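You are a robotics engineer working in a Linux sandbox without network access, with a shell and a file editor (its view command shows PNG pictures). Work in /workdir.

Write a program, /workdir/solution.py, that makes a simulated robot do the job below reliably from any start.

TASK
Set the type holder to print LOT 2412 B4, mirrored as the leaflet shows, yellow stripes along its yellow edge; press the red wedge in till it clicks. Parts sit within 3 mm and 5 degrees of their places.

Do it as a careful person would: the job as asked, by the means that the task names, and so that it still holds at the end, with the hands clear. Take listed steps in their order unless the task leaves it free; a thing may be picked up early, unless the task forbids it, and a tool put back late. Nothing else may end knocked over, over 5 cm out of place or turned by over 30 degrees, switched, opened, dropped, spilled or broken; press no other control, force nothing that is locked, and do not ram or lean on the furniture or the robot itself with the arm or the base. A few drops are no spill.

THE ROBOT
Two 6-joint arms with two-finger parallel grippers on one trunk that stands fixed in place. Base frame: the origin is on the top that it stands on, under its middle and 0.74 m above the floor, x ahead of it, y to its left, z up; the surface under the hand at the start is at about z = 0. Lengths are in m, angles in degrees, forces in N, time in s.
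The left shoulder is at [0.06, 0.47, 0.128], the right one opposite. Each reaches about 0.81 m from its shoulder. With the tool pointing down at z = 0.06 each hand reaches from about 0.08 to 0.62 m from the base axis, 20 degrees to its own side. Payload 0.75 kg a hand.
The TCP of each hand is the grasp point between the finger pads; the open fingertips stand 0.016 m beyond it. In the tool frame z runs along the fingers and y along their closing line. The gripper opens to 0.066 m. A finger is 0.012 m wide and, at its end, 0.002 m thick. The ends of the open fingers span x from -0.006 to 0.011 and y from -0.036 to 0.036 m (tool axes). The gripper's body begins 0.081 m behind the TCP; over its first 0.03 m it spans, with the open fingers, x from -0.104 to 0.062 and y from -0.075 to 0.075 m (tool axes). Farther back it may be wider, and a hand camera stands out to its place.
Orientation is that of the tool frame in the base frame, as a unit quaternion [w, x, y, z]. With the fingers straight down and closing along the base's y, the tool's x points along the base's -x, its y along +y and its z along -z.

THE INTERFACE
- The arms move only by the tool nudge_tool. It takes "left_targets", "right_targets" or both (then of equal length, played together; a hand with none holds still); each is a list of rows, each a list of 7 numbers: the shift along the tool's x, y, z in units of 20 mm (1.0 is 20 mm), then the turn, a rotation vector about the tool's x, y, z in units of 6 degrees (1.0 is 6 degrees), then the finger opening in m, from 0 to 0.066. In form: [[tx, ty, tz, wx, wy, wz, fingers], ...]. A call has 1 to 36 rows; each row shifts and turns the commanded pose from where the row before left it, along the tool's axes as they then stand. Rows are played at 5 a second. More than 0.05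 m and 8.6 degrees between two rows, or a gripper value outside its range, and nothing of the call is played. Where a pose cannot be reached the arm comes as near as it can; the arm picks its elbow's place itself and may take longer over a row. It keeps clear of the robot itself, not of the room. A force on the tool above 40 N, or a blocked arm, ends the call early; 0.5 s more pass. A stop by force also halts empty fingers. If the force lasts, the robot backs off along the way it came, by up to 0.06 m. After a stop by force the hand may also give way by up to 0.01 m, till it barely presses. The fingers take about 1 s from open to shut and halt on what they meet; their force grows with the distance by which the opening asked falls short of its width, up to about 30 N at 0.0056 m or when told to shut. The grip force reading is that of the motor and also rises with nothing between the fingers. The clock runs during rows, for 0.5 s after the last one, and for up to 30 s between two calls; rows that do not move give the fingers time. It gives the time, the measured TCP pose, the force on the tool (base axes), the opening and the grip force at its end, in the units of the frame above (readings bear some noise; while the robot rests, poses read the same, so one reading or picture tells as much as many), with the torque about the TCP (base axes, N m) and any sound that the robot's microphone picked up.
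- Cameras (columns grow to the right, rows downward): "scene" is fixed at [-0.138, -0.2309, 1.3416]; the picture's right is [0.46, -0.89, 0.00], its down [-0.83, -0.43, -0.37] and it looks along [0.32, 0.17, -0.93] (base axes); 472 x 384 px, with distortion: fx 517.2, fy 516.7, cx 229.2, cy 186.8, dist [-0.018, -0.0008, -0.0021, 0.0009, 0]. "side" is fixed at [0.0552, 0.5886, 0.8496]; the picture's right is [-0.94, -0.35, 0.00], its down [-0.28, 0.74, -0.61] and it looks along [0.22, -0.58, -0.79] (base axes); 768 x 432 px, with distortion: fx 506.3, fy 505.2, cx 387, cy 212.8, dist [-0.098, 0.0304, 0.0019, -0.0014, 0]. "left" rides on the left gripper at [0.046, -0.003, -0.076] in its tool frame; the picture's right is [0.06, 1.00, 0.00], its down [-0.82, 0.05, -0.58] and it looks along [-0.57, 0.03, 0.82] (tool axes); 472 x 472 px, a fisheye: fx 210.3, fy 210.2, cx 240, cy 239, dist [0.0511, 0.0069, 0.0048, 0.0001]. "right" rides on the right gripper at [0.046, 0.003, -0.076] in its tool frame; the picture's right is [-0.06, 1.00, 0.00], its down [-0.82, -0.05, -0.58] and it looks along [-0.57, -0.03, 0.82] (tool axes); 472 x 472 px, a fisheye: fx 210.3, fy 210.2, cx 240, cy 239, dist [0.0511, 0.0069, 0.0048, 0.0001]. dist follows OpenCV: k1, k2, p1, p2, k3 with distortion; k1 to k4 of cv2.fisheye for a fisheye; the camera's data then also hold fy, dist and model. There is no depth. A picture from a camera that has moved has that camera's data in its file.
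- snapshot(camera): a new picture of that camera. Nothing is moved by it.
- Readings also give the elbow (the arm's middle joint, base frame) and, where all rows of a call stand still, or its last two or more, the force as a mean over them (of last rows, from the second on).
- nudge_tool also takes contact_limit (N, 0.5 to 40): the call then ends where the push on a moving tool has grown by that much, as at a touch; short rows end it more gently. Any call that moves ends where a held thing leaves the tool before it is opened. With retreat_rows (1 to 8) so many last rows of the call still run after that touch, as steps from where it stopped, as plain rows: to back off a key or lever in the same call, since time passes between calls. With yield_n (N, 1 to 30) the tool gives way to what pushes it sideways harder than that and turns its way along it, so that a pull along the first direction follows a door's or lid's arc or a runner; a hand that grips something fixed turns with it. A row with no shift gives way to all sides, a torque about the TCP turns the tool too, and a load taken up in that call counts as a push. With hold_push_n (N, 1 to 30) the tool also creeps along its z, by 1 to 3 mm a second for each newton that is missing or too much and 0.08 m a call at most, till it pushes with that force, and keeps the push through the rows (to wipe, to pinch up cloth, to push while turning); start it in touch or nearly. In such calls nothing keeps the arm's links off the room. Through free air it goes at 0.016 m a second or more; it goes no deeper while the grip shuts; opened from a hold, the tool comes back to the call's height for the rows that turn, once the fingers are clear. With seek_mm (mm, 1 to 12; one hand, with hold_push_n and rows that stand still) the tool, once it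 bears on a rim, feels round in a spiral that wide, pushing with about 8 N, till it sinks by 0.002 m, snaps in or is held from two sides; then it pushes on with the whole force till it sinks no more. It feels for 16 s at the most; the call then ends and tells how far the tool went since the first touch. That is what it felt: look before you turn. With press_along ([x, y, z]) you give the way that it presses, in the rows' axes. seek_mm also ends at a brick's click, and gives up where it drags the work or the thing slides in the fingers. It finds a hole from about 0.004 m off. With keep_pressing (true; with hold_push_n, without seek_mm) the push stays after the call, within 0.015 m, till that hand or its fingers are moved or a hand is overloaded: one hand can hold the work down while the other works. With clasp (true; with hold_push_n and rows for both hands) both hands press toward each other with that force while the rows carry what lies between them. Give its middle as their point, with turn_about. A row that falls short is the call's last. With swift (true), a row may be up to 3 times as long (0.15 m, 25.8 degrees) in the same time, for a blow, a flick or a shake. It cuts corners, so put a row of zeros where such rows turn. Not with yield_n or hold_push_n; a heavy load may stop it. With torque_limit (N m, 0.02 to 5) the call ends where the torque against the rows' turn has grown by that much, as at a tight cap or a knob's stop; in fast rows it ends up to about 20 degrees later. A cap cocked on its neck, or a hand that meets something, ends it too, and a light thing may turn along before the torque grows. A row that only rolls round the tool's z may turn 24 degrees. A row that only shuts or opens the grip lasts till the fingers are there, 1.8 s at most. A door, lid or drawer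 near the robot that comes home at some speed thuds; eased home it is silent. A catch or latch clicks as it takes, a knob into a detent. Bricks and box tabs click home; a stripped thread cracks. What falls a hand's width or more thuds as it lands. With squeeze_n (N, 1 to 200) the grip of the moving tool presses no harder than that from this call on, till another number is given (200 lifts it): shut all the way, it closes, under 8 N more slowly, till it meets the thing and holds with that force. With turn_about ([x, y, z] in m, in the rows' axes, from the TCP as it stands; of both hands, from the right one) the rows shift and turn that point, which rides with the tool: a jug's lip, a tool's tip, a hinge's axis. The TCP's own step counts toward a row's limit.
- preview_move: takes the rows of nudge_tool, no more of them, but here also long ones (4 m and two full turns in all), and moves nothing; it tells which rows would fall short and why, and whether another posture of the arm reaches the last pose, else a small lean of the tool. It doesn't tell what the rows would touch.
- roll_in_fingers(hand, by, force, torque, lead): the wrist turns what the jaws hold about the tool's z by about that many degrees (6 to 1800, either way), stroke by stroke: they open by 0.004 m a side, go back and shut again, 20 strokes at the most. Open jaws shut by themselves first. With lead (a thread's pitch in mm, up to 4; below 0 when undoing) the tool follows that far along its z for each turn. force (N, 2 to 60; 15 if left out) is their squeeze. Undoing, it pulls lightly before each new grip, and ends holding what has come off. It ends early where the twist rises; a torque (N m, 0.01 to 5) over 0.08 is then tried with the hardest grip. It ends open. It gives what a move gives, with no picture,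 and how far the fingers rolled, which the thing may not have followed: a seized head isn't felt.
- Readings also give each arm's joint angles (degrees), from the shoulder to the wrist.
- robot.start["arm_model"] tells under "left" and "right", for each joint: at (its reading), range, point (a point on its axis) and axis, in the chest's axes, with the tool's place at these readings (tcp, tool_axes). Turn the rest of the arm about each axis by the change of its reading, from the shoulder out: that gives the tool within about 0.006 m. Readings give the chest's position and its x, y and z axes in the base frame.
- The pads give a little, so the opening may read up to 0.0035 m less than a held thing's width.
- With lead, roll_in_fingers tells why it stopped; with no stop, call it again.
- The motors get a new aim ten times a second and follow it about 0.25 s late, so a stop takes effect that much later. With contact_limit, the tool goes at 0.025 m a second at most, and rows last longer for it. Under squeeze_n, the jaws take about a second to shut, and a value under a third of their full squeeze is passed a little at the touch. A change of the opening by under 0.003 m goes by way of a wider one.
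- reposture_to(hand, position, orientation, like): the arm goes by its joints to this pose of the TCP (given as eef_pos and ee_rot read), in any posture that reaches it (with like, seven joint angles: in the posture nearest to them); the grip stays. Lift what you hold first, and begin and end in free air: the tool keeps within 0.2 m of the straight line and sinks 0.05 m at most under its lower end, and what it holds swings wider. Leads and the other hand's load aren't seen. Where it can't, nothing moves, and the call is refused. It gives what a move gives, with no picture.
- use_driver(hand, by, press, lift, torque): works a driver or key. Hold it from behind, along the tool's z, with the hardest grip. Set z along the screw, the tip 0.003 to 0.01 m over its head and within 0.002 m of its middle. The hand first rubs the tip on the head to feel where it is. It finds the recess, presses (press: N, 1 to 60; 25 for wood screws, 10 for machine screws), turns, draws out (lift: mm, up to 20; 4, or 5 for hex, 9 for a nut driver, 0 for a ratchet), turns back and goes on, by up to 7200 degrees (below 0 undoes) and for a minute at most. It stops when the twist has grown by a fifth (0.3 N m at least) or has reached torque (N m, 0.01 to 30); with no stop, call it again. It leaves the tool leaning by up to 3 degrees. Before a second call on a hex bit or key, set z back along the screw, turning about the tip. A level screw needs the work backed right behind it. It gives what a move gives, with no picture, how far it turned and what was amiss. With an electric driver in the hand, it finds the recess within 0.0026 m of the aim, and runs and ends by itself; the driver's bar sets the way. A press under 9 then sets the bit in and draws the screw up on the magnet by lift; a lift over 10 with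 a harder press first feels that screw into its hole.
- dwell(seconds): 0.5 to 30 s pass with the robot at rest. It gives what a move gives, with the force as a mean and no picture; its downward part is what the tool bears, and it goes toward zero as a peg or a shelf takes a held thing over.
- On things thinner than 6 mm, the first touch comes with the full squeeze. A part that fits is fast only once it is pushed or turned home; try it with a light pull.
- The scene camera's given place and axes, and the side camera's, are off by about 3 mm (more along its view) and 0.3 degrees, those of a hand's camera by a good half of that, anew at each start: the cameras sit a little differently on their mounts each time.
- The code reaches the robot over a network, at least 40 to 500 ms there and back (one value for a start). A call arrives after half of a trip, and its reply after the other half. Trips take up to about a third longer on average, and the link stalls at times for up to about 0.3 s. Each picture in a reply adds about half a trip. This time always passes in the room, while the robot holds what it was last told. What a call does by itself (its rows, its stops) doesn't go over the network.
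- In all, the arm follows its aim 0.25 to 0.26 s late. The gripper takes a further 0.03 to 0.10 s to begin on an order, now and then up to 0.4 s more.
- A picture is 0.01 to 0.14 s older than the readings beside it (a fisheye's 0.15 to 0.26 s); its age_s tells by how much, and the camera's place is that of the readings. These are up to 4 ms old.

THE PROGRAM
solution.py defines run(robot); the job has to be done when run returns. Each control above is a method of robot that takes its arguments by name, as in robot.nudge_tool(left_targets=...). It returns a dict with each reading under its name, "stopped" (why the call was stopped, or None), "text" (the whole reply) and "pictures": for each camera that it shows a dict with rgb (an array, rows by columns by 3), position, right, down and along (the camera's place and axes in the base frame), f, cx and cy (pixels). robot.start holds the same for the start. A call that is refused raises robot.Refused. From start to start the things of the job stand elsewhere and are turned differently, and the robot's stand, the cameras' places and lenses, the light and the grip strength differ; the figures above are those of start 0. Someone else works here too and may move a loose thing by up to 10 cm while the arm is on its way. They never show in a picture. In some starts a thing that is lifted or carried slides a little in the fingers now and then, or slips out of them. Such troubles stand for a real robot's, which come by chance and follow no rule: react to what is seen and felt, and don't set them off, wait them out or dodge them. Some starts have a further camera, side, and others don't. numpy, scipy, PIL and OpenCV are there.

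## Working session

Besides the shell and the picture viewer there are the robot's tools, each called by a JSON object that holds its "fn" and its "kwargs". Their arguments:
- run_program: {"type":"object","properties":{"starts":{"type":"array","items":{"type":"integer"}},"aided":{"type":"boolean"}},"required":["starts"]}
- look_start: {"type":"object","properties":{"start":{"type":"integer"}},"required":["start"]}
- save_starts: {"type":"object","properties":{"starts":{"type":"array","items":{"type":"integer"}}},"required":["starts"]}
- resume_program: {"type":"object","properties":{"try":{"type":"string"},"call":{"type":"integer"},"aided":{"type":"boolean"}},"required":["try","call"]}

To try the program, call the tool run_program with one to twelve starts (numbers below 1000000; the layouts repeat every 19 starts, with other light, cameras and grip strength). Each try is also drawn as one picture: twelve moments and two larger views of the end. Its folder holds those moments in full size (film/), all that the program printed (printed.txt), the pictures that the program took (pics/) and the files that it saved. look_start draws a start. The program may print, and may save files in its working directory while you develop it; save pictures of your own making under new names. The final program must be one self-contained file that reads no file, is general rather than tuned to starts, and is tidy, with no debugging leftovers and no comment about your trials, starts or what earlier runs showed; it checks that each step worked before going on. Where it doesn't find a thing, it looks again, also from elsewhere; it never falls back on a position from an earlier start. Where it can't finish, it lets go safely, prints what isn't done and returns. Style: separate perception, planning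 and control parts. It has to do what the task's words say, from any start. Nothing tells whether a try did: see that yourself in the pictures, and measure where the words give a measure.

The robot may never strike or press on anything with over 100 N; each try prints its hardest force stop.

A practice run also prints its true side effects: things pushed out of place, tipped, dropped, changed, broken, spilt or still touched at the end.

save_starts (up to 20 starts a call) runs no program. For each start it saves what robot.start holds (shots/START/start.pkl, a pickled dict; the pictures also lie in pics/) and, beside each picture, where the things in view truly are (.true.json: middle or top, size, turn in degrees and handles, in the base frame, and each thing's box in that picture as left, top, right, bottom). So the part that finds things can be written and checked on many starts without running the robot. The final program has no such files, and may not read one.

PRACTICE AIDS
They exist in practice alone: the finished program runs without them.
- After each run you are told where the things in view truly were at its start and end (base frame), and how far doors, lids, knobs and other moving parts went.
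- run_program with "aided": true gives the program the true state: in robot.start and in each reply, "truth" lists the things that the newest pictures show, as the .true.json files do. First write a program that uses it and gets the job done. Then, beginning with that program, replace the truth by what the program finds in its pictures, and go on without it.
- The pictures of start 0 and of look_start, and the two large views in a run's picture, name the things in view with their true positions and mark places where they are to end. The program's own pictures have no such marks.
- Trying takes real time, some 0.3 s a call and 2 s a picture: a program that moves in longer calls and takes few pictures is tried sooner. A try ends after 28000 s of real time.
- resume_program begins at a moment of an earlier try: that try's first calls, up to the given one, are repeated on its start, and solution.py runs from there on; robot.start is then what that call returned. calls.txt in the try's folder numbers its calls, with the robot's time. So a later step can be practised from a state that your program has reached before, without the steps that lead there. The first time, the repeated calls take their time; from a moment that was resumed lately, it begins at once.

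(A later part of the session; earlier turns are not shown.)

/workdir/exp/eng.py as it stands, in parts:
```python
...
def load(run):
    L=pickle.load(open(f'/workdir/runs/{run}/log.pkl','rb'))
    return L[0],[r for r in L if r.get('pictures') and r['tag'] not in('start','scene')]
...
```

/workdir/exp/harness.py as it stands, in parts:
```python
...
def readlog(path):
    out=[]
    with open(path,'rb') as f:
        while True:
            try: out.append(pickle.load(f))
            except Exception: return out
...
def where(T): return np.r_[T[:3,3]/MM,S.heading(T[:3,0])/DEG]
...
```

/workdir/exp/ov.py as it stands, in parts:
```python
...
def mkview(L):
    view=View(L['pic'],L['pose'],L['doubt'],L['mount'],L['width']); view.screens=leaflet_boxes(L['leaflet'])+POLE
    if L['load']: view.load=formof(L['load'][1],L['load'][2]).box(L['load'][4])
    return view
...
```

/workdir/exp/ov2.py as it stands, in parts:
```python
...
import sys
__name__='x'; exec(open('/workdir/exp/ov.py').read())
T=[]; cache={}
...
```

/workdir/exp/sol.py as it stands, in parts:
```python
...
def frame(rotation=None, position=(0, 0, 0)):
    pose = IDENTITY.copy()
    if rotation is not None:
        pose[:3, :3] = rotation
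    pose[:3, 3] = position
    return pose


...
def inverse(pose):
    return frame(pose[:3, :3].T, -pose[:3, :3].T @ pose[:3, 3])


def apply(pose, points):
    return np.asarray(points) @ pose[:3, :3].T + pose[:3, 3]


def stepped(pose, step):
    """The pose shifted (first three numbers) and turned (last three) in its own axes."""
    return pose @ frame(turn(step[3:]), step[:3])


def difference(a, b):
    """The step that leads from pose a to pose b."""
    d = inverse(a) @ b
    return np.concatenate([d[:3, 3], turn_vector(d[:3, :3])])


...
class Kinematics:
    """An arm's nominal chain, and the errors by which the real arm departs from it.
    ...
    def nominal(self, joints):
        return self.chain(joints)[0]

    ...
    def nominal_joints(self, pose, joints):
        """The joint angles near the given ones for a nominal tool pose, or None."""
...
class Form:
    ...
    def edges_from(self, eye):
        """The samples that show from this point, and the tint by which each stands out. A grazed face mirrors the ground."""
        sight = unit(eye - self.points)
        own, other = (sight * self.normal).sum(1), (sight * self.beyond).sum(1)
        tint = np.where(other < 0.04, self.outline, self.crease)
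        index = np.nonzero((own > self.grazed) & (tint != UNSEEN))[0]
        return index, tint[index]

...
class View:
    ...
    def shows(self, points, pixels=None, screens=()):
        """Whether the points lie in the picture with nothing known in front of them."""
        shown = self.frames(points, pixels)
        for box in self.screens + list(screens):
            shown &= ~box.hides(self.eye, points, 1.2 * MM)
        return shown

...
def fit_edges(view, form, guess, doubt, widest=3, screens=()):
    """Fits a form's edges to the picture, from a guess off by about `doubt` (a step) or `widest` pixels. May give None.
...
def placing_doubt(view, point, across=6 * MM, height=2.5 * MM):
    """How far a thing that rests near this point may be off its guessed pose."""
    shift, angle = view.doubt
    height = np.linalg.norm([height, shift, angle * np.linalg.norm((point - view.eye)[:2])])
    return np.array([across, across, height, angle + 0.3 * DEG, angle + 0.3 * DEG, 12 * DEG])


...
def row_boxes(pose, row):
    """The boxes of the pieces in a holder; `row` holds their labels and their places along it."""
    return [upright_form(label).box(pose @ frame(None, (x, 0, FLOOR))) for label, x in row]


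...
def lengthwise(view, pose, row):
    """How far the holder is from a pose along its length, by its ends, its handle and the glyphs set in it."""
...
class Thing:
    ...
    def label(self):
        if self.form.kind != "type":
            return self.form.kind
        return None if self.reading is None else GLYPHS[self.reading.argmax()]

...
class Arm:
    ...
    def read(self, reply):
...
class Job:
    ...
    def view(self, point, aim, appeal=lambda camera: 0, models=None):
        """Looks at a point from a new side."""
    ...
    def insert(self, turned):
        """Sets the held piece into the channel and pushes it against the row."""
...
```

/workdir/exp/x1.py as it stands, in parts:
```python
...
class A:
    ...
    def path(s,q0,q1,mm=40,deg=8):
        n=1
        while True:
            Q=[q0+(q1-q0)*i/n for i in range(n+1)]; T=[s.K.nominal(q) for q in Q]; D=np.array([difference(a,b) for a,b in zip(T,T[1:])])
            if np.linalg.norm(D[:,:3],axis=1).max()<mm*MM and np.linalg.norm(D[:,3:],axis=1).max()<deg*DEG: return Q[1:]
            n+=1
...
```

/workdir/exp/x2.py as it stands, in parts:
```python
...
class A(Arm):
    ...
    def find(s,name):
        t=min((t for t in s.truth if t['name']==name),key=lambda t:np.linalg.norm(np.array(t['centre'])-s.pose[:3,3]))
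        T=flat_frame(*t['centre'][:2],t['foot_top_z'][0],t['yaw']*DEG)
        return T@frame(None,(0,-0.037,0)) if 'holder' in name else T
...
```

View /workdir/v/a.png

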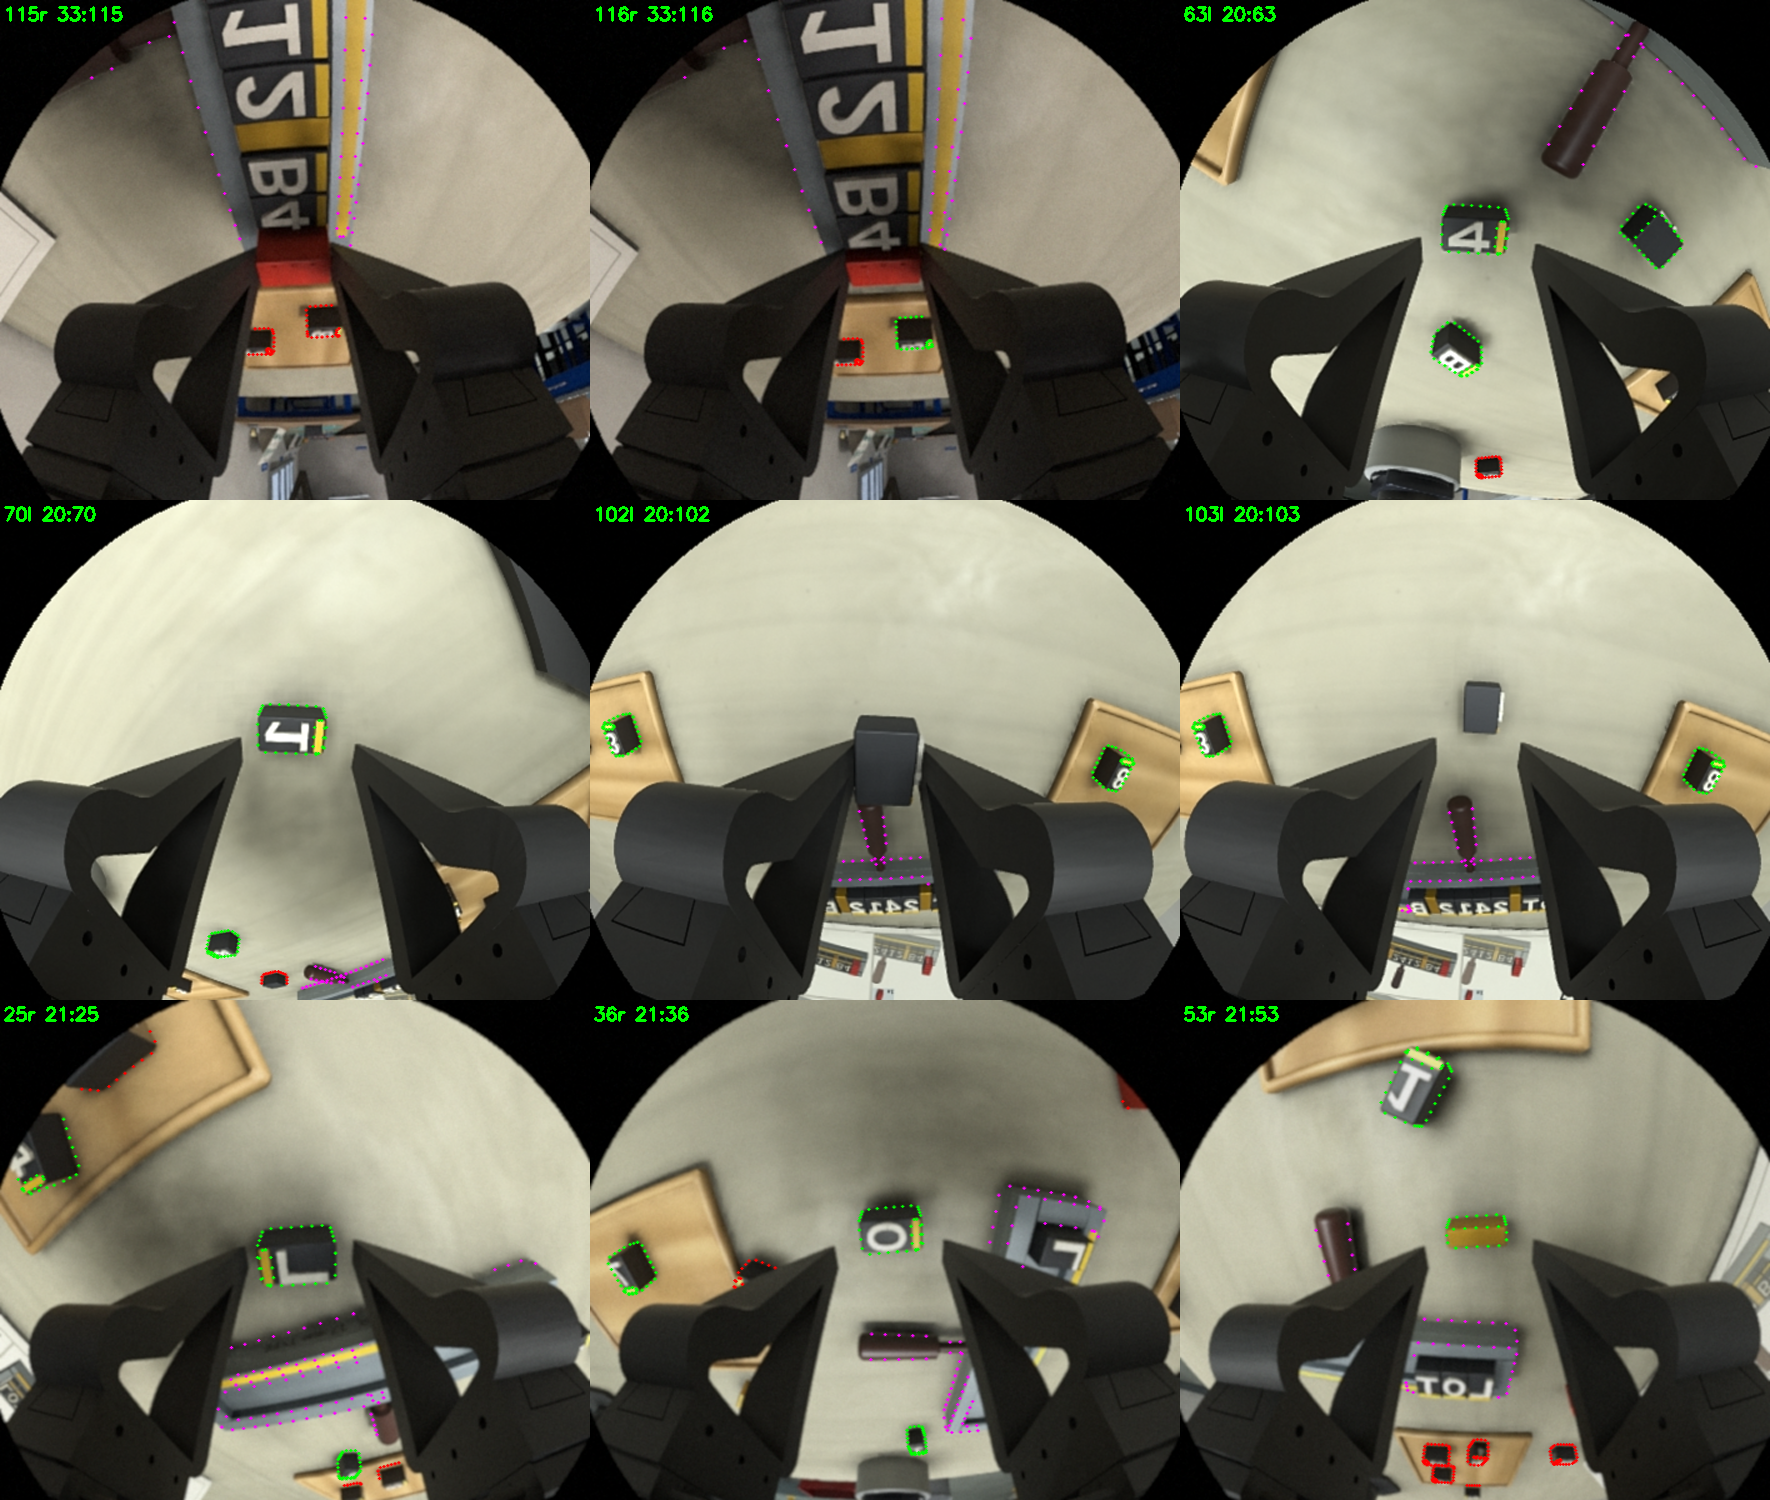

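```bash
cd /workdir; cat > exp/t23.py <<'E'
import sys
__name__='x'; exec(open('/workdir/exp/ov.py').read())
for r,ns in ((33,(115,116,120,124)),(20,(63,64,70,102,103,106)),(21,(25,36,53)),(26,(71,)),(27,(12,13,14,28)),(36,(23,24,84))):
    LL=pickle.load(open(f'/workdir/exp/looks_014_start{r}.pkl','rb'))
    if r==20:
        for L in LL[:64]:
            for t in L['truth']:
                if label(t)=='4' and L['n'] in (1,2,3,4,5,6,7,8,20,22,30,40,50,61,63): print(L['n'],t['name'],t['centre'],t['tilt'])
    for n in ns:
        L=LL[n-1]; view=mkview(L); row=list(zip(ROW,L['row'])); guess=L['holder']; off=2.5*MM
        doubt = placing_doubt(view, guess[:3, 3], off, 0.3 * MM); doubt[5] = off / 0.1
        first = np.clip((off + view.doubt[0]) * view.focal[0] / np.linalg.norm(view.eye - guess[:3, 3] - 2 * HOLDER.middle), 3, 12)
        sides = fit_edges(view, HOLDER_SIDES, guess, doubt, first, row_boxes(guess, row))
        if sides is None: print(r,n,'no sides'); continue
        dx=lengthwise(view, sides.pose, row); g = sides.pose @ frame(None, X * dx)
        s = fit_edges(view, HOLDER, g, doubt, min(first, 4), row_boxes(g, row))
        i,tint=HOLDER.edges_from(apply(inverse(g),view.eye)); ok=view.shows(apply(g,HOLDER.points[i]),None,row_boxes(g,row))
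        print(r,n,f'sides {sides.support:.2f} dx {dx/MM:.0f}',s and f'sup {s.support:.2f} marked {s.marked:.2f} ({(tint[ok]==YELLOW).sum()}) weakest {s.weakest:.2f} shown {s.shown:.2f} n {ok.sum()}',s and difference(guess,s.pose)/np.repeat([MM,DEG],3))
E
python3 exp/t23.py
```

```text
33 115 sides 0.74 dx 0 sup 0.76 marked 0.83 (22) weakest 0.73 shown 0.30 n 48 [ 0.01  0.06  0.03  0.28 -0.14 -0.01]
33 116 sides 0.68 dx 0 sup 0.74 marked 0.82 (19) weakest 0.72 shown 0.25 n 41 [-0.12 -0.2   0.17  0.18 -0.01 -0.12]
33 120 sides 0.72 dx 0 sup 0.75 marked 0.83 (19) weakest 0.72 shown 0.27 n 43 [-0.14  0.08  0.57  0.25 -0.21 -0.01]
33 124 sides 0.70 dx 0 sup 0.75 marked 0.82 (20) weakest 0.73 shown 0.28 n 45 [ 0.04  0.09 -0.03  0.23 -0.06  0.02]
1 figure four type [0.338, -0.383, 0.011] 0
1 figure four type [0.41, -0.07, 0.011] 0
2 figure four type [0.338, -0.383, 0.011] 0
2 figure four type [0.41, -0.07, 0.011] 0
3 figure four type [0.338, -0.383, 0.011] 0
3 figure four type [0.41, -0.07, 0.011] 0
4 figure four type [0.338, -0.383, 0.011] 0
4 figure four type [0.41, -0.07, 0.011] 0
5 figure four type [0.338, -0.383, 0.011] 0
5 figure four type [0.41, -0.07, 0.011] 0
6 figure four type [0.338, -0.383, 0.011] 0
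6 figure four type [0.41, -0.07, 0.011] 0
7 figure four type [0.338, -0.383, 0.011] 0
7 figure four type [0.41, -0.07, 0.011] 0
8 figure four type [0.338, -0.383, 0.011] 0
8 figure four type [0.41, -0.07, 0.011] 0
20 figure four type [0.338, -0.383, 0.011] 0
20 figure four type [0.41, -0.07, 0.011] 0
22 figure four type [0.338, -0.383, 0.011] 0
22 figure four type [0.41, -0.07, 0.011] 0
30 figure four type [0.338, -0.383, 0.011] 0
30 figure four type [0.41, -0.07, 0.011] 0
40 figure four type [0.338, -0.383, 0.011] 0
40 figure four type [0.41, -0.07, 0.011] 0
50 figure four type [0.338, -0.383, 0.011] 0
50 figure four type [0.41, -0.07, 0.011] 0
61 figure four type [0.294, 0.003, 0.008] 90
61 figure four type [0.238, 0.078, 0.065] 1
63 figure four type [0.294, 0.003, 0.008] 90
63 figure four type [0.241, 0.081, 0.011] 0
20 63 sides 0.69 dx 0 sup 0.76 marked 0.00 (0) weakest 0.63 shown 0.15 n 28 [ 0.35 -0.49 -0.01  0.11 -0.18  0.3 ]
20 64 no sides
20 70 sides 0.57 dx 2 sup 0.63 marked 0.00 (0) weakest 0.58 shown 0.19 n 38 [ 3.68 -2.18  2.08  0.45 -0.57 -0.9 ]
20 102 sides 0.59 dx 0 sup 0.58 marked 0.00 (0) weakest 0.42 shown 0.16 n 32 [-0.48 -0.18 -0.13 -0.09 -0.   -0.17]
20 103 sides 0.58 dx -1 sup 0.57 marked 0.00 (2) weakest 0.42 shown 0.22 n 45 [-0.61  0.01 -0.15 -0.14 -0.13 -0.22]
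20 106 sides 0.60 dx 0 sup 0.62 marked 0.00 (0) weakest 0.56 shown 0.30 n 57 [ 0.35 -0.61 -0.62  0.03  0.22 -0.3 ]
21 25 sides 0.47 dx 0 sup 0.43 marked 0.86 (19) weakest 0.28 shown 0.44 n 86 [-0.34  0.46 -1.06 -0.88  0.16  0.3 ]
21 36 sides 0.50 dx 0 sup 0.54 marked 0.28 (2) weakest 0.48 shown 0.40 n 76 [ 0.35 -0.2  -0.01  0.58 -0.    0.04]
21 53 sides 0.55 dx 0 sup 0.57 marked 0.27 (2) weakest 0.54 shown 0.22 n 37 [-0.09  1.28 -0.21  0.33 -0.13 -0.24]
26 71 sides 0.53 dx -1 sup 0.58 marked 0.82 (6) weakest 0.50 shown 0.19 n 38 [-0.83  1.15 -0.49 -0.1  -0.36  0.32]
27 12 sides 0.53 dx 1 sup 0.59 marked 0.00 (0) weakest 0.53 shown 0.29 n 60 [ 1.01 -1.36 -0.8   0.07  0.38 -0.07]
27 13 no sides
27 14 sides 0.33 dx 1 sup 0.55 marked 0.00 (0) weakest 0.55 shown 0.10 n 19 [ 1.26  0.89 -0.14  0.08  0.03  1.18]
27 28 sides 0.63 dx 0 sup 0.60 marked 0.88 (10) weakest 0.56 shown 0.26 n 50 [ 0.15 -0.47  0.45 -0.19 -0.04  0.15]
36 23 sides 0.41 dx -1 sup 0.42 marked 0.00 (0) weakest 0.37 shown 0.28 n 55 [-1.68 -1.65 -1.26 -0.33  0.07  0.06]
36 24 sides 0.58 dx 1 sup 0.65 marked 0.00 (0) weakest 0.60 shown 0.14 n 28 [ 2.1   0.51 -0.22  0.2  -0.09 -0.39]
36 84 sides 0.61 dx 0 sup 0.49 marked 0.25 (2) weakest 0.42 shown 0.49 n 88 [ 0.72  1.05 -0.22  0.69 -0.25  0.2 ]
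```

```bash
cd /workdir; awk '/look#5[3-9]/,/look#65/' runs/014_start20/trace.txt | cut -c1-220 | head -60; python3 - <<'E'
import sys,pickle
sys.path.insert(0,'/workdir/exp'); import harness as H
log=H.readlog('/workdir/runs/014_start20/log.pkl')
for i,(n,kw,r) in enumerate(log):
    if 185<=i<=207:
        print(i,n,r.get('t'),r.get('stopped'),r.get('heard'),r.get('right_width'),r.get('right_eef_pos'),[(t['centre'],t['tilt']) for t in r.get('truth',[]) if H.label(t)=='4'])
E
```

```text
[172 356s] look#53 look_a l [381 105 41] d=0.4/0.14 4 H[385.2 82.8 -0.0 98.5] load seat[2.0 0.3 26.9] p1 inH[25.3 0.1 14.1 -0.3] err[0.8 0.4 0.1] tilt 0/1
[172 356s]    row ++++ [0.0 0.0 0.0 -0.4]
[173 358s]    fingers 37 -> 36.9
[174 360s]    glide rise z=85.0 err(tool) [-0.1 1.5 0.4 0.0 0.2 -0.2] F [0.5 0.3 -1.5] w 36.9
[175 360s] look#54 check_ l [383 106 85] d=0.4/0.14 4 H[385.1 82.8 -0.0 98.6]
[175 360s]    row +++++ [-0.5 -0.5 0.0 0.0 0.0]
[175 360s] == advance 5 [-0.5 -0.5 0.0 0.0 0.0] real 551s cpu 64s
[175 360s] pick 4 [342.6 -380.8 1.0 120.1] right lean 0 open 42 cost 0.9 -> [280.0 0.0 0.0 0.0] tilt 0
[178 371s]    glide approach z=51.5 err(tool) [0.4 -0.7 -0.2 0.1 0.1 0.3] F [-0.2 0.4 2.3] w 41.8
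[179 371s] look#55 as_pla r [342 -378 52] d=1.4/0.36 4
[180 373s]    glide pick z=42.3 err(tool) [-1.1 -0.7 -0.7 0.2 -0.1 -0.0] F [0.6 0.5 2.6] w 41.8
[181 375s]    glide pick z=34.3 err(tool) [0.3 0.6 -0.1 0.1 -0.2 -0.1] F [-0.3 0.5 1.4] w 41.8
[182 376s]    glide pick z=28.3 err(tool) [-0.2 0.1 -0.2 -0.2 0.3 -0.6] F [0.7 0.8 2.3] w 41.8
[183 376s] look#56 as_pla r [341 -378 29] d=1.4/0.35 4
[184 378s]    fingers 0 -> 27.0
[184 378s] forget 4 [342.7 -381.7 2.0 121.2]
[185 380s]    glide rise z=85.0 err(tool) [-0.8 1.8 -1.2 0.5 -0.2 -0.3] F [-0.3 -1.4 -2.2] w 27.0
[187 384s] look#57 look_a r [286 -2 79] d=0.6/0.21 3 H[384.8 83.1 -0.0 98.6] load seat[4.1 0.1 26.3] p1 inH[-68.7 113.9 52.2 -98.8] err[0.1 -0.6 0.2] tilt 1/2
[188 388s]    glide put_down z=41.3 err(tool) [0.4 0.5 0.5 0.6 0.1 0.4] F [-0.3 -1.2 1.4] w 27.0
[189 389s]    glide put_down z=31.3 err(tool) [0.6 -0.6 2.2 -0.1 -0.1 0.2] F [1.0 0.0 1.2] w 27.0
[190 391s]    glide put_down z=25.1 err(tool) [-1.5 3.3 -6.6 -0.9 -0.5 -0.3] F [-1.6 -2.9 0.2] w 27.0
[191 392s]    fingers 37 -> 36.9
[192 394s]    glide rise z=85.0 err(tool) [-0.3 1.1 0.6 -0.0 -0.2 -0.1] F [-0.4 0.1 -1.9] w 36.9
[193 394s] look#58 put_do r [287 4 84] d=0.6/0.20 3,None:side H[384.7 83.1 -0.0 98.5]
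[193 394s] == advance 5 [-0.5 -0.5 0.0 0.0 0.0] real 599s cpu 68s
[193 394s] pick 4 [411.5 -68.2 -0.8 72.8] right lean 12 open 42 cost 1.6 -> [240.0 80.0 0.0 30.0] tilt 0
[195 402s]    glide approach z=51.1 err(tool) [-2.0 -1.5 -4.0 -0.1 -0.7 -0.2] F [0.8 0.6 1.1] w 41.8
[196 402s] look#59 as_pla r [413 -66 55] d=0.7/0.22 4,None:side
[197 404s]    glide pick z=41.1 err(tool) [0.4 0.3 -0.5 0.2 -0.2 0.5] F [0.4 0.2 2.1] w 41.8
[198 406s]    glide pick z=33.1 err(tool) [0.8 0.7 0.1 -0.1 0.3 0.1] F [0.4 0.7 2.5] w 41.8
[199 407s]    glide pick z=27.1 err(tool) [-0.5 0.5 -0.3 -0.1 0.1 -0.3] F [0.5 0.7 1.9] w 41.8
[200 407s] look#60 as_pla r [412 -67 28] d=0.6/0.21 4 H[384.7 82.3 -0.0 98.5]
[201 409s]    fingers 0 -> 27.0
[201 409s] forget 4 [411.7 -68.1 -0.7 72.3]
[202 411s]    glide rise z=85.0 err(tool) [-0.7 -0.5 2.1 0.0 0.1 -0.0] F [-0.4 -0.2 -1.9] w 27.0
[204 414s] look#61 look_a r [241 80 84] d=0.7/0.20 B,None:side load seat[8.5 0.2 27.3] p-11
[205 417s]    glide put_down z=43.5 err(tool) [-0.9 -0.7 1.3 0.4 -0.1 0.1] F [-0.5 0.8 2.3] w 27.0
[206 419s]    glide put_down z=33.5 err(tool) [-0.1 -1.6 1.4 -0.0 0.1 0.1] F [0.6 1.5 1.5] w 27.0
[207 420s]    glide put_down z=27.3 err(tool) [-2.8 -0.6 -1.9 -0.2 -0.4 0.1] F [-0.6 2.7 8.2] w 27.0
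[208 421s]    fingers 37 -> 36.9
[209 423s]    glide rise z=85.0 err(tool) [-0.9 1.8 -1.7 -0.3 -0.0 0.1] F [0.3 -1.5 -2.5] w 36.9
[210 423s] look#62 put_do r [244 84 87] d=0.6/0.20 B,None:side,4
[210 423s] == advance 5 [-0.5 -0.5 0.0 0.0 0.0] real 643s cpu 72s
[210 423s] pick 4 [243.0 81.3 0.6 30.4] left lean 0 open 42 cost 0.0 -> slot
[213 436s]    glide approach z=51.1 err(tool) [0.6 1.3 -1.7 -0.2 -0.0 -0.4] F [0.5 -1.2 1.1] w 41.8
[214 436s] look#63 as_pla l [241 79 52] d=0.5/0.15 B,None:side,4 H-missed
[215 440s]    glide pick z=40.9 err(tool) [-0.0 -0.3 1.3 0.1 -0.1 -0.3] F [0.4 -0.9 1.4] w 41.8
[216 441s]    glide pick z=32.9 err(tool) [1.1 0.3 -0.5 -0.2 0.2 0.3] F [1.2 -1.0 1.3] w 41.8
[217 443s]    glide pick z=26.9 err(tool) [-1.3 -0.6 0.7 0.3 0.1 -0.2] F [-0.1 0.5 1.2] w 41.8
[218 443s] look#64 as_pla l [239 80 26] d=0.5/0.15 B,None:side,4 H-missed
[219 445s]    fingers 0 -> 27.0
[219 445s] forget 4 [243.8 81.7 0.3 29.8]
[220 447s]    glide rise z=85.0 err(tool) [-0.1 1.3 -1.9 -0.4 -0.0 -0.1] F [0.3 0.3 -2.8] w 27.0
[222 453s] look#65 view l [426 107 188] d=0.4/0.16 7,space H[384.9 82.9 -0.0 98.6] load seat[5.6 0.2 25.8] p0 inH[15.9 -38.9 162.7 111.3] err[0.7 0.4 -0.3] tilt 0/0
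185 nudge_tool 379.9 None None 0.027 [0.3331, -0.3827, 0.0841] [([0.334, -0.383, 0.069], 0), ([0.41, -0.07, 0.011], 0)]
186 nudge_tool 384.2 None None 0.027 [0.2886, -0.0045, 0.0797] [([0.28, -0.003, 0.063], 2), ([0.41, -0.07, 0.011], 0)]
187 snapshot None None None None None [([0.28, -0.003, 0.063], 2), ([0.41, -0.07, 0.011], 0)]
188 nudge_tool 387.9 None None 0.027 [0.286, -0.0023, 0.0419] [([0.277, -0.001, 0.026], 1), ([0.41, -0.07, 0.011], 0)]
189 nudge_tool 389.3 None None 0.027 [0.2856, -0.0033, 0.0302] [([0.277, -0.002, 0.014], 1), ([0.41, -0.07, 0.011], 0)]
190 nudge_tool 390.8 None None 0.027 [0.2878, 0.0006, 0.0327] [([0.28, 0.003, 0.017], 2), ([0.41, -0.07, 0.011], 0)]
191 nudge_tool 391.9 None None 0.0369 [0.2883, 0.0005, 0.0323] [([0.294, 0.003, 0.008], 90), ([0.41, -0.07, 0.011], 0)]
192 nudge_tool 394.2 None None 0.0369 [0.2889, 0.0013, 0.0853] [([0.294, 0.003, 0.008], 90), ([0.41, -0.07, 0.011], 0)]
193 snapshot None None None None None [([0.294, 0.003, 0.008], 90), ([0.41, -0.07, 0.011], 0)]
194 nudge_tool 399.4 None None 0.0418 [0.4089, -0.0706, 0.0831] [([0.294, 0.003, 0.008], 90), ([0.41, -0.07, 0.011], 0)]
195 nudge_tool 401.5 None None 0.0418 [0.4122, -0.0693, 0.055] [([0.294, 0.003, 0.008], 90), ([0.41, -0.07, 0.011], 0)]
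196 snapshot None None None None None [([0.294, 0.003, 0.008], 90), ([0.41, -0.07, 0.011], 0)]
197 nudge_tool 404.3 None None 0.0418 [0.4111, -0.071, 0.0414] [([0.294, 0.003, 0.008], 90), ([0.41, -0.07, 0.011], 0)]
198 nudge_tool 405.7 None None 0.0418 [0.4107, -0.0711, 0.0328] [([0.294, 0.003, 0.008], 90), ([0.41, -0.07, 0.011], 0)]
199 nudge_tool 407.0 None None 0.0418 [0.4112, -0.07, 0.0275] [([0.294, 0.003, 0.008], 90), ([0.41, -0.07, 0.011], 0)]
200 snapshot None None None None None [([0.294, 0.003, 0.008], 90), ([0.41, -0.07, 0.011], 0)]
201 nudge_tool 409.3 None None 0.027 [0.4114, -0.0697, 0.0268] [([0.294, 0.003, 0.008], 90), ([0.409, -0.07, 0.011], 0)]
202 nudge_tool 411.4 None None 0.027 [0.4126, -0.069, 0.0823] [([0.294, 0.003, 0.008], 90), ([0.41, -0.069, 0.064], 0)]
203 nudge_tool 414.1 None None 0.027 [0.244, 0.0785, 0.0864] [([0.294, 0.003, 0.008], 90), ([0.238, 0.078, 0.065], 1)]
204 snapshot None None None None None [([0.294, 0.003, 0.008], 90), ([0.238, 0.078, 0.065], 1)]
205 nudge_tool 417.3 None None 0.027 [0.2467, 0.0803, 0.0448] [([0.294, 0.003, 0.008], 90), ([0.24, 0.08, 0.024], 1)]
206 nudge_tool 418.8 None None 0.027 [0.2464, 0.0791, 0.0345] [([0.294, 0.003, 0.008], 90), ([0.24, 0.079, 0.014], 1)]
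207 nudge_tool 420.2 None None 0.027 [0.2475, 0.0811, 0.032] [([0.294, 0.003, 0.008], 90), ([0.241, 0.081, 0.011], 1)]
```

```bash
cd /workdir; python3 - <<'E'
import sys,pickle,numpy as np
sys.path.insert(0,'/workdir/exp'); import harness as H
np.set_printoptions(precision=2,suppress=True,formatter={'float':'{:.2f}'.format})
log=H.readlog('/workdir/runs/014_start20/log.pkl')
m=H.S.Kinematics(log[0][2],'right')
for i,(n,kw,r) in enumerate(log):
    if 186<=i<=192 and n=='nudge_tool':
        rows=np.array(kw['right_targets']); print(i,len(rows)); 
        if len(rows)<8: print(rows*[20,20,20,6,6,6,1000])
        print(r['text'].replace('\n',' | ')[:900][r['text'].find('right'):],r['right_joint angles'])
E
sed -n 188,194p runs/014_start20/calls.txt
```

```text
186 18
 0.471, 0.4319] | right_eef_pos: [0.2886, -0.0045, 0.0797] | right_ee_rot: [0.021, -0.015, 0.999, -0.021] | right_ft_force: [-2.3, -5.7, -1.0] | right_ft_torque: [0.13, -0.04, -0.01] | right_width: 0.027 | right_finger_force: 32.6 | right_joint angles: [65.1, 36.8, 0.0, 63.5, -3.2, 80.9, 63.9] | right_elbow: [0.1562, -0.2639, 0.332] | right joints allow a turn about the tool's z of: [110.0, -240.0] | chest position: [0.0, 0.0001, 0.128] | chest axes: [[1.0, 0.0, 0.0], [0.0, 1.0, 0.0], [0.0, 0.0, 1.0]] [65.1, 36.8, 0.0, 63.5, -3.2, 80.9, 63.9]
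188 7
[[0.56 -2.54 4.77 0.44 0.23 -0.08 0.00]
 [0.60 0.87 7.46 -0.17 0.24 -0.10 0.00]
 [0.62 0.73 7.45 -0.17 0.23 -0.09 0.00]
 [0.64 0.59 7.43 -0.17 0.23 -0.08 0.00]
 [0.67 0.45 7.41 -0.17 0.23 -0.07 0.00]
 [0.69 0.31 7.39 -0.17 0.23 -0.06 0.00]
 [0.00 0.00 0.00 0.00 0.00 0.00 0.00]]
 0.471, 0.4319] | right_eef_pos: [0.286, -0.0023, 0.0419] | right_ee_rot: [0.01, -0.015, 1.0, -0.019] | right_ft_force: [-0.3, -1.2, 1.4] | right_ft_torque: [-0.14, 0.03, -0.02] | right_width: 0.027 | right_finger_force: 32.9 | right_joint angles: [65.0, 39.2, 0.0, 66.5, -2.0, 75.8, 63.8] | right_elbow: [0.1601, -0.256, 0.323] | right joints allow a turn about the tool's z of: [110.0, -230.0] | chest position: [0.0, 0.0001, 0.128] | chest axes: [[1.0, 0.0, 0.0], [0.0, 1.0, 0.0], [0.0, 0.0, 1.0]] [65.0, 39.2, 0.0, 66.5, -2.0, 75.8, 63.8]
189 4
[[-0.05 -0.07 3.17 -0.21 -0.03 -0.16 0.00]
 [-0.03 -0.11 3.16 -0.21 -0.03 -0.15 0.00]
 [-0.02 -0.15 3.15 -0.21 -0.03 -0.15 0.00]
 [0.00 0.00 0.00 0.00 0.00 0.00 0.00]]
 0.471, 0.4319] | right_eef_pos: [0.2856, -0.0033, 0.0302] | right_ee_rot: [0.011, -0.018, 1.0, -0.013] | right_ft_force: [1.0, 0.0, 1.2] | right_ft_torque: [-0.1, 0.02, -0.02] | right_width: 0.027 | right_finger_force: 33.2 | right_joint angles: [64.8, 39.2, 0.0, 68.9, -1.8, 72.7, 63.3] | right_elbow: [0.1601, -0.2568, 0.323] | right joints allow a turn about the tool's z of: [110.0, -230.0] | chest position: [0.0, 0.0001, 0.128] | chest axes: [[1.0, 0.0, 0.0], [0.0, 1.0, 0.0], [0.0, 0.0, 1.0]] [64.8, 39.2, 0.0, 68.9, -1.8, 72.7, 63.3]
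190 4
[[-3.32 6.03 -6.90 -1.21 -0.63 0.03 0.00]
 [-0.15 0.39 2.01 0.03 0.02 -0.12 0.00]
 [-0.15 0.38 2.01 0.03 0.02 -0.12 0.00]
 [0.00 0.00 0.00 0.00 0.00 0.00 0.00]]
 0.471, 0.4319] | right_eef_pos: [0.2878, 0.0006, 0.0327] | right_ee_rot: [0.015, -0.022, 1.0, -0.006] | right_ft_force: [-1.6, -2.9, 0.2] | right_ft_torque: [-0.08, 0.1, -0.02] | right_width: 0.027 | right_finger_force: 33.1 | right_joint angles: [64.8, 39.3, 0.0, 68.1, -1.8, 72.4, 62.9] | right_elbow: [0.16, -0.2557, 0.3219] | right joints allow a turn about the tool's z of: [110.0, -230.0] | chest position: [0.0, 0.0001, 0.128] | chest axes: [[1.0, 0.0, 0.0], [0.0, 1.0, 0.0], [0.0, 0.0, 1.0]] [64.8, 39.3, 0.0, 68.1, -1.8, 72.4, 62.9]
191 1
[[0.00 0.00 0.00 0.00 0.00 0.00 37.00]]
1, 0.471, 0.4319] | right_eef_pos: [0.2883, 0.0005, 0.0323] | right_ee_rot: [0.013, -0.022, 1.0, -0.005] | right_ft_force: [-1.3, -3.9, 0.3] | right_mean force: [-1.9, -3.7, 0.53] | right_ft_torque: [-0.05, -0.01, 0.01] | right_width: 0.0369 | right_finger_force: 0.1 | right_joint angles: [64.7, 39.4, 0.0, 68.1, -1.7, 72.4, 62.7] | right_elbow: [0.1609, -0.256, 0.3221] | right joints allow a turn about the tool's z of: [110.0, -230.0] | chest position: [0.0, 0.0001, 0.128] | chest axes: [[1.0, 0.0, 0.0], [0.0, 1.0, 0.0], [0.0, 0.0, 1.0]] [64.7, 39.4, 0.0, 68.1, -1.7, 72.4, 62.7]
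192 8
 0.471, 0.4319] | right_eef_pos: [0.2889, 0.0013, 0.0853] | right_ee_rot: [0.015, -0.02, 1.0, -0.005] | right_ft_force: [-0.4, 0.1, -1.9] | right_ft_torque: [0.12, -0.01, -0.01] | right_width: 0.0369 | right_finger_force: 0.1 | right_joint angles: [64.8, 36.7, 0.0, 62.6, -1.8, 80.5, 62.7] | right_elbow: [0.157, -0.2651, 0.333] | right joints allow a turn about the tool's z of: [110.0, -230.0] | chest position: [0.0, 0.0001, 0.128] | chest axes: [[1.0, 0.0, 0.0], [0.0, 1.0, 0.0], [0.0, 0.0, 1.0]] [64.8, 36.7, 0.0, 62.6, -1.8, 80.5, 62.7]
188 387.9 s nudge_tool
189 389.3 s nudge_tool
190 390.8 s nudge_tool
191 391.9 s nudge_tool
192 394.2 s nudge_tool
193 394.3 s snapshot
194 399.4 s nudge_tool
```

```bash
cd /workdir; cat > exp/j1.py <<'E'
# command/joint series of the logged runs -> exp/joints.pkl
import sys,pickle,numpy as np,glob
sys.path.insert(0,'/workdir/exp'); import harness as H
S=H.S; out=[]
for run in sorted(glob.glob('/workdir/runs/014_start*')):
    log=H.readlog(run+'/log.pkl'); st=log[0][2]
    class R: start=st
    for h in ('left','right'):
        a=S.Arm(R,h); pose=a.model.nominal(a.joints); cmd=a.joints.copy(); ser=[]
        for i,(n,kw,r) in enumerate(log):
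            if n=='nudge_tool' and h+'_targets' in kw:
                path=[cmd]
                for row in kw[h+'_targets']:
                    pose=S.stepped(pose,np.r_[np.array(row[:3])*.02,np.array(row[3:6])*6*S.DEG]); cmd=a.model.nominal_joints(pose,cmd); path.append(cmd)
                q0=a.joints; a.read(r)
                ser.append(dict(i=i,path=np.array(path),q0=q0,q=a.joints,F=a.force,w=a.width,stop=r['stopped'],z=a.model.nominal(a.joints)[2,3],t=r['t']))
        out.append((run[-2:],h,ser))
pickle.dump(out,open('/workdir/exp/joints.pkl','wb'))
E
python3 exp/j1.py; cat > exp/j2.py <<'E'
import pickle,numpy as np,matplotlib; matplotlib.use('Agg'); import matplotlib.pyplot as P
D=pickle.load(open('/workdir/exp/joints.pkl','rb')); DEG=np.pi/180
f,ax=P.subplots(4,2,figsize=(18,13))
for k,idx in enumerate((1,5)):
    run,h,ser=D[idx]
    for a,j in zip(ax[:,k],(0,1,2,4)):
        e=np.array([s['path'][-1]-s['q'] for s in ser])[:,j]/DEG; dq=np.array([s['q']-s['q0'] for s in ser])[:,j]/DEG
        last=np.array([s['path'][-1]-s['path'][max(0,len(s['path'])-3)] for s in ser])[:,j]
        a.scatter([s['i'] for s in ser],e,c=np.where(np.abs(dq)<.08,'gray',np.where(dq>0,'r','b')),s=np.where(np.abs(dq)>3,30,8)); a.set_title(f'{run} {h} J{j+1}'); a.grid()
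P.tight_layout(); P.savefig('/workdir/v/a.png',dpi=90)
E
python3 exp/j2.py
```

```text
Traceback (most recent call last):
  File "/workdir/exp/j2.py", line 1, in <module>
    import pickle,numpy as np,matplotlib; matplotlib.use('Agg'); import matplotlib.pyplot as P
    ^^^^^^^^^^^^^^^^^^^^^^^^^^^^^^^^^^^^
ModuleNotFoundError: No module named 'matplotlib'
```

View /workdir/v/a.png

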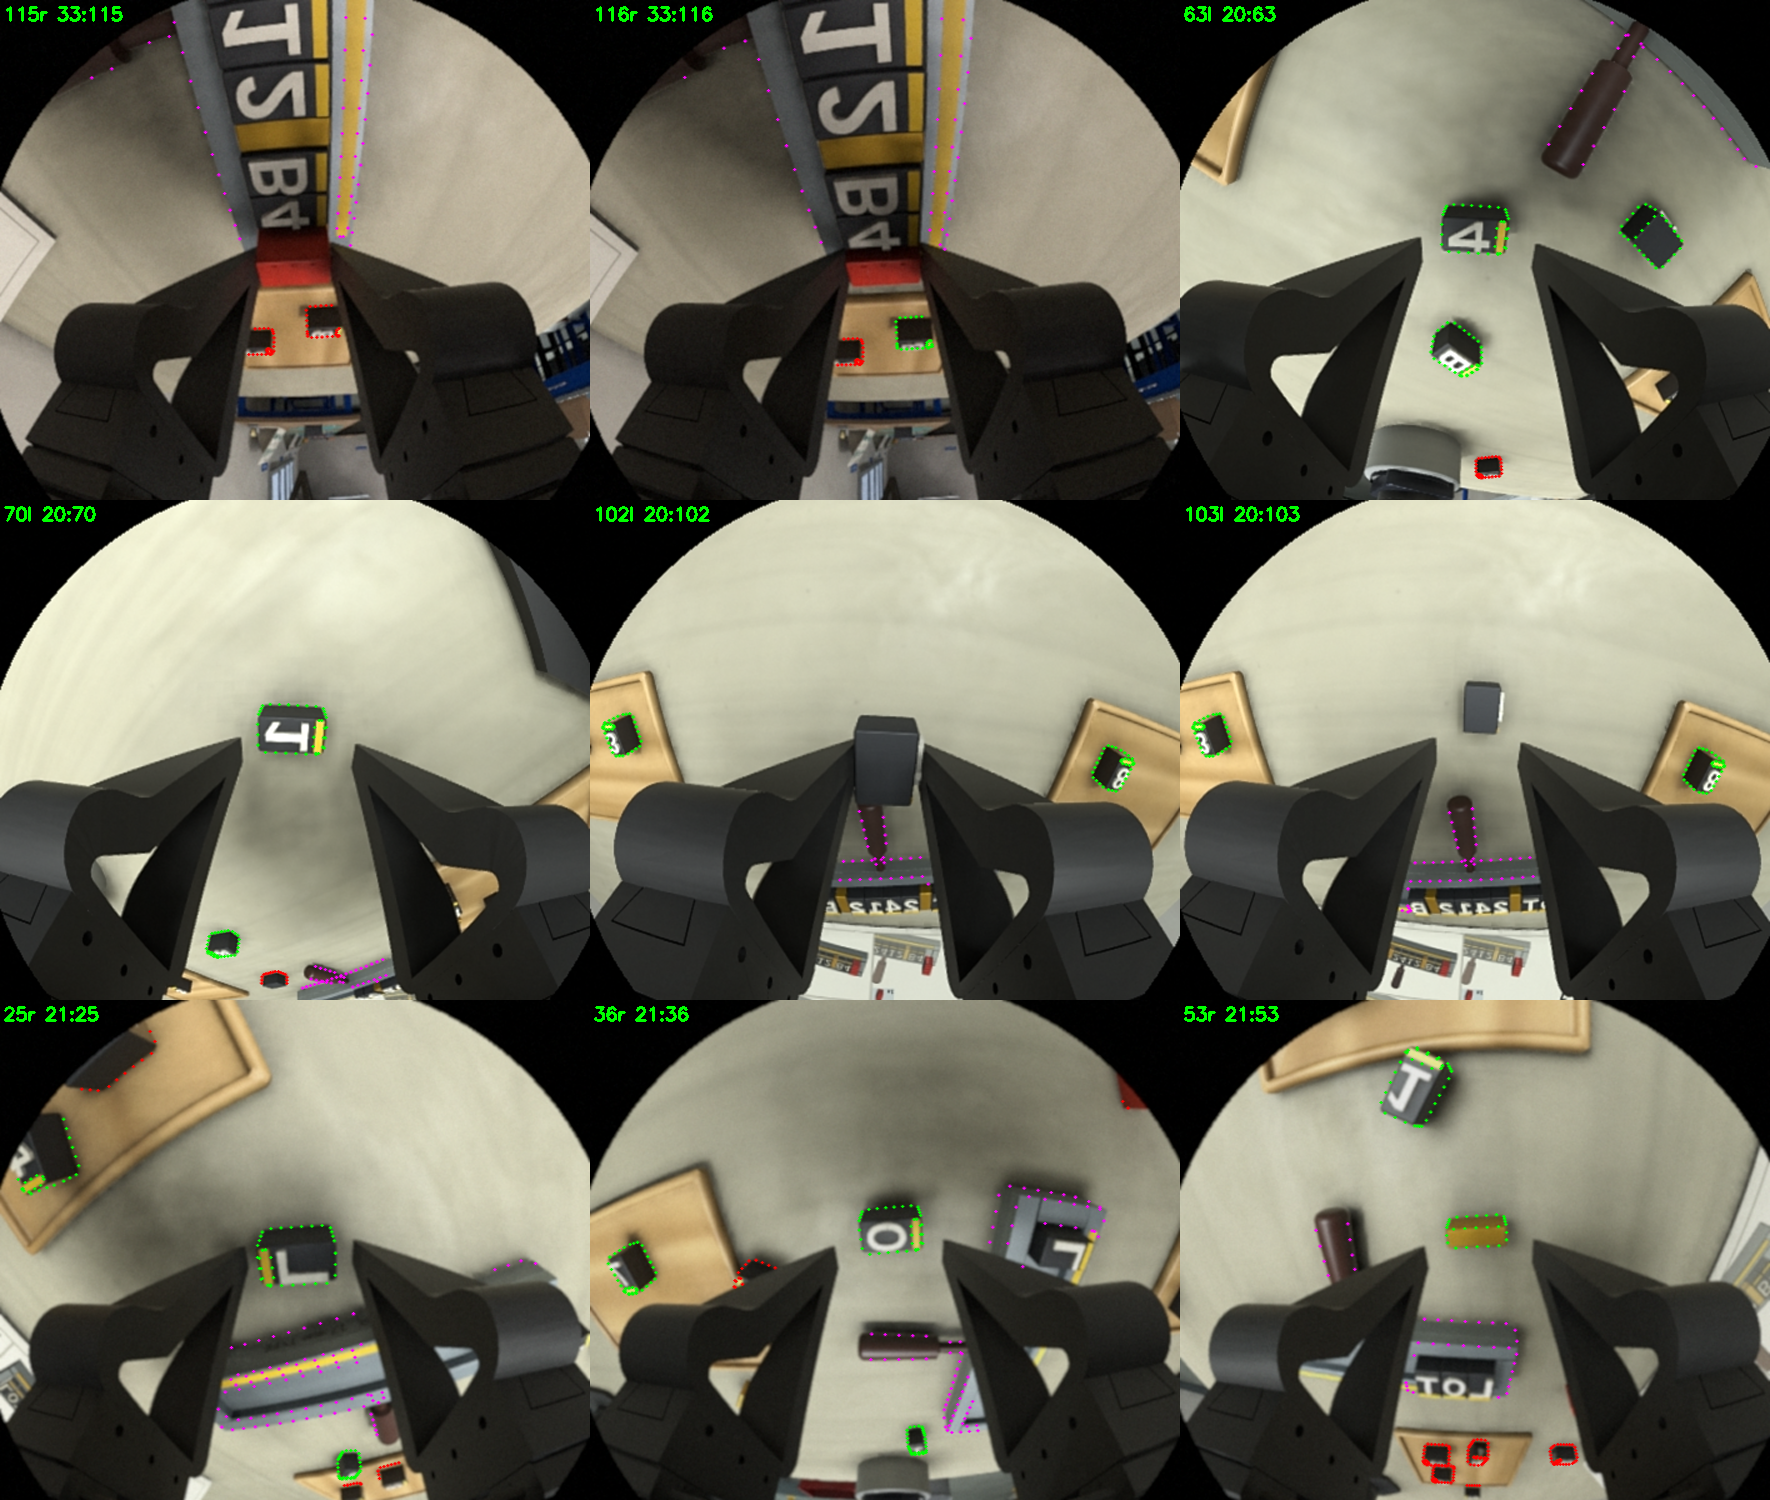

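```bash
cd /workdir; cat > exp/plot.py <<'E'
import cv2,numpy as np
def scatter(x,y,c=None,s=None,title='',size=(800,300),ylim=None,xlim=None):
    x,y=np.array(x,float),np.array(y,float); W,H=size; im=np.full((H,W,3),255,np.uint8)
    x0,x1=xlim or (x.min(),x.max()); y0,y1=ylim or (np.percentile(y,.5)-.05,np.percentile(y,99.5)+.05)
    U=lambda v:int(45+(v-x0)/(x1-x0+1e-12)*(W-55)); V=lambda v:int(H-18-(v-y0)/(y1-y0+1e-12)*(H-36))
    def ticks(a,b):
        st=10**np.floor(np.log10((b-a)/3)); st*=5 if (b-a)/st>20 else 2 if (b-a)/st>9 else 1; return np.arange(np.ceil(a/st),b/st)*st
    for t in ticks(y0,y1): cv2.line(im,(45,V(t)),(W,V(t)),(220,)*3); cv2.putText(im,f'{t:.3g}',(0,V(t)+4),0,.4,(0,0,0))
    for t in ticks(x0,x1): cv2.line(im,(U(t),15),(U(t),H-15),(220,)*3); cv2.putText(im,f'{t:.3g}',(U(t)-8,H-3),0,.4,(0,0,0))
    C={'r':(0,0,230),'b':(230,0,0),'g':(0,160,0),'k':(130,130,130),'m':(200,0,200),'c':(200,200,0)}
    for i in range(len(x)): cv2.circle(im,(U(x[i]),V(y[i])),int(2 if s is None else s[i]),C['k' if c is None else c[i]],-1,cv2.LINE_AA)
    cv2.putText(im,title,(50,12),0,.5,(0,0,0)); return im
def sheet(T,n,path='/workdir/v/a.png'):
    while len(T)%n: T.append(T[0]*0)
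    cv2.imwrite(path,np.vstack([np.hstack(T[i:i+n]) for i in range(0,len(T),n)]))
E
cat > exp/j2.py <<'E'
import pickle,numpy as np
from plot import *
D=pickle.load(open('/workdir/exp/joints.pkl','rb')); DEG=np.pi/180; T=[]
for j in (0,1,2,4):
  for idx in (1,5):
    run,h,ser=D[idx]
    e=np.array([s['path'][-1]-s['q'] for s in ser])[:,j]/DEG; dq=np.array([s['q']-s['q0'] for s in ser])[:,j]/DEG
    T.append(scatter([s['i'] for s in ser],e,np.where(np.abs(dq)<.08,'k',np.where(dq>0,'r','b')),np.where(np.abs(dq)>3,4,2),f'{run} {h} J{j+1}'))
sheet(T,2)
E
cd exp; python3 j2.py
```

```text
(no output)
```

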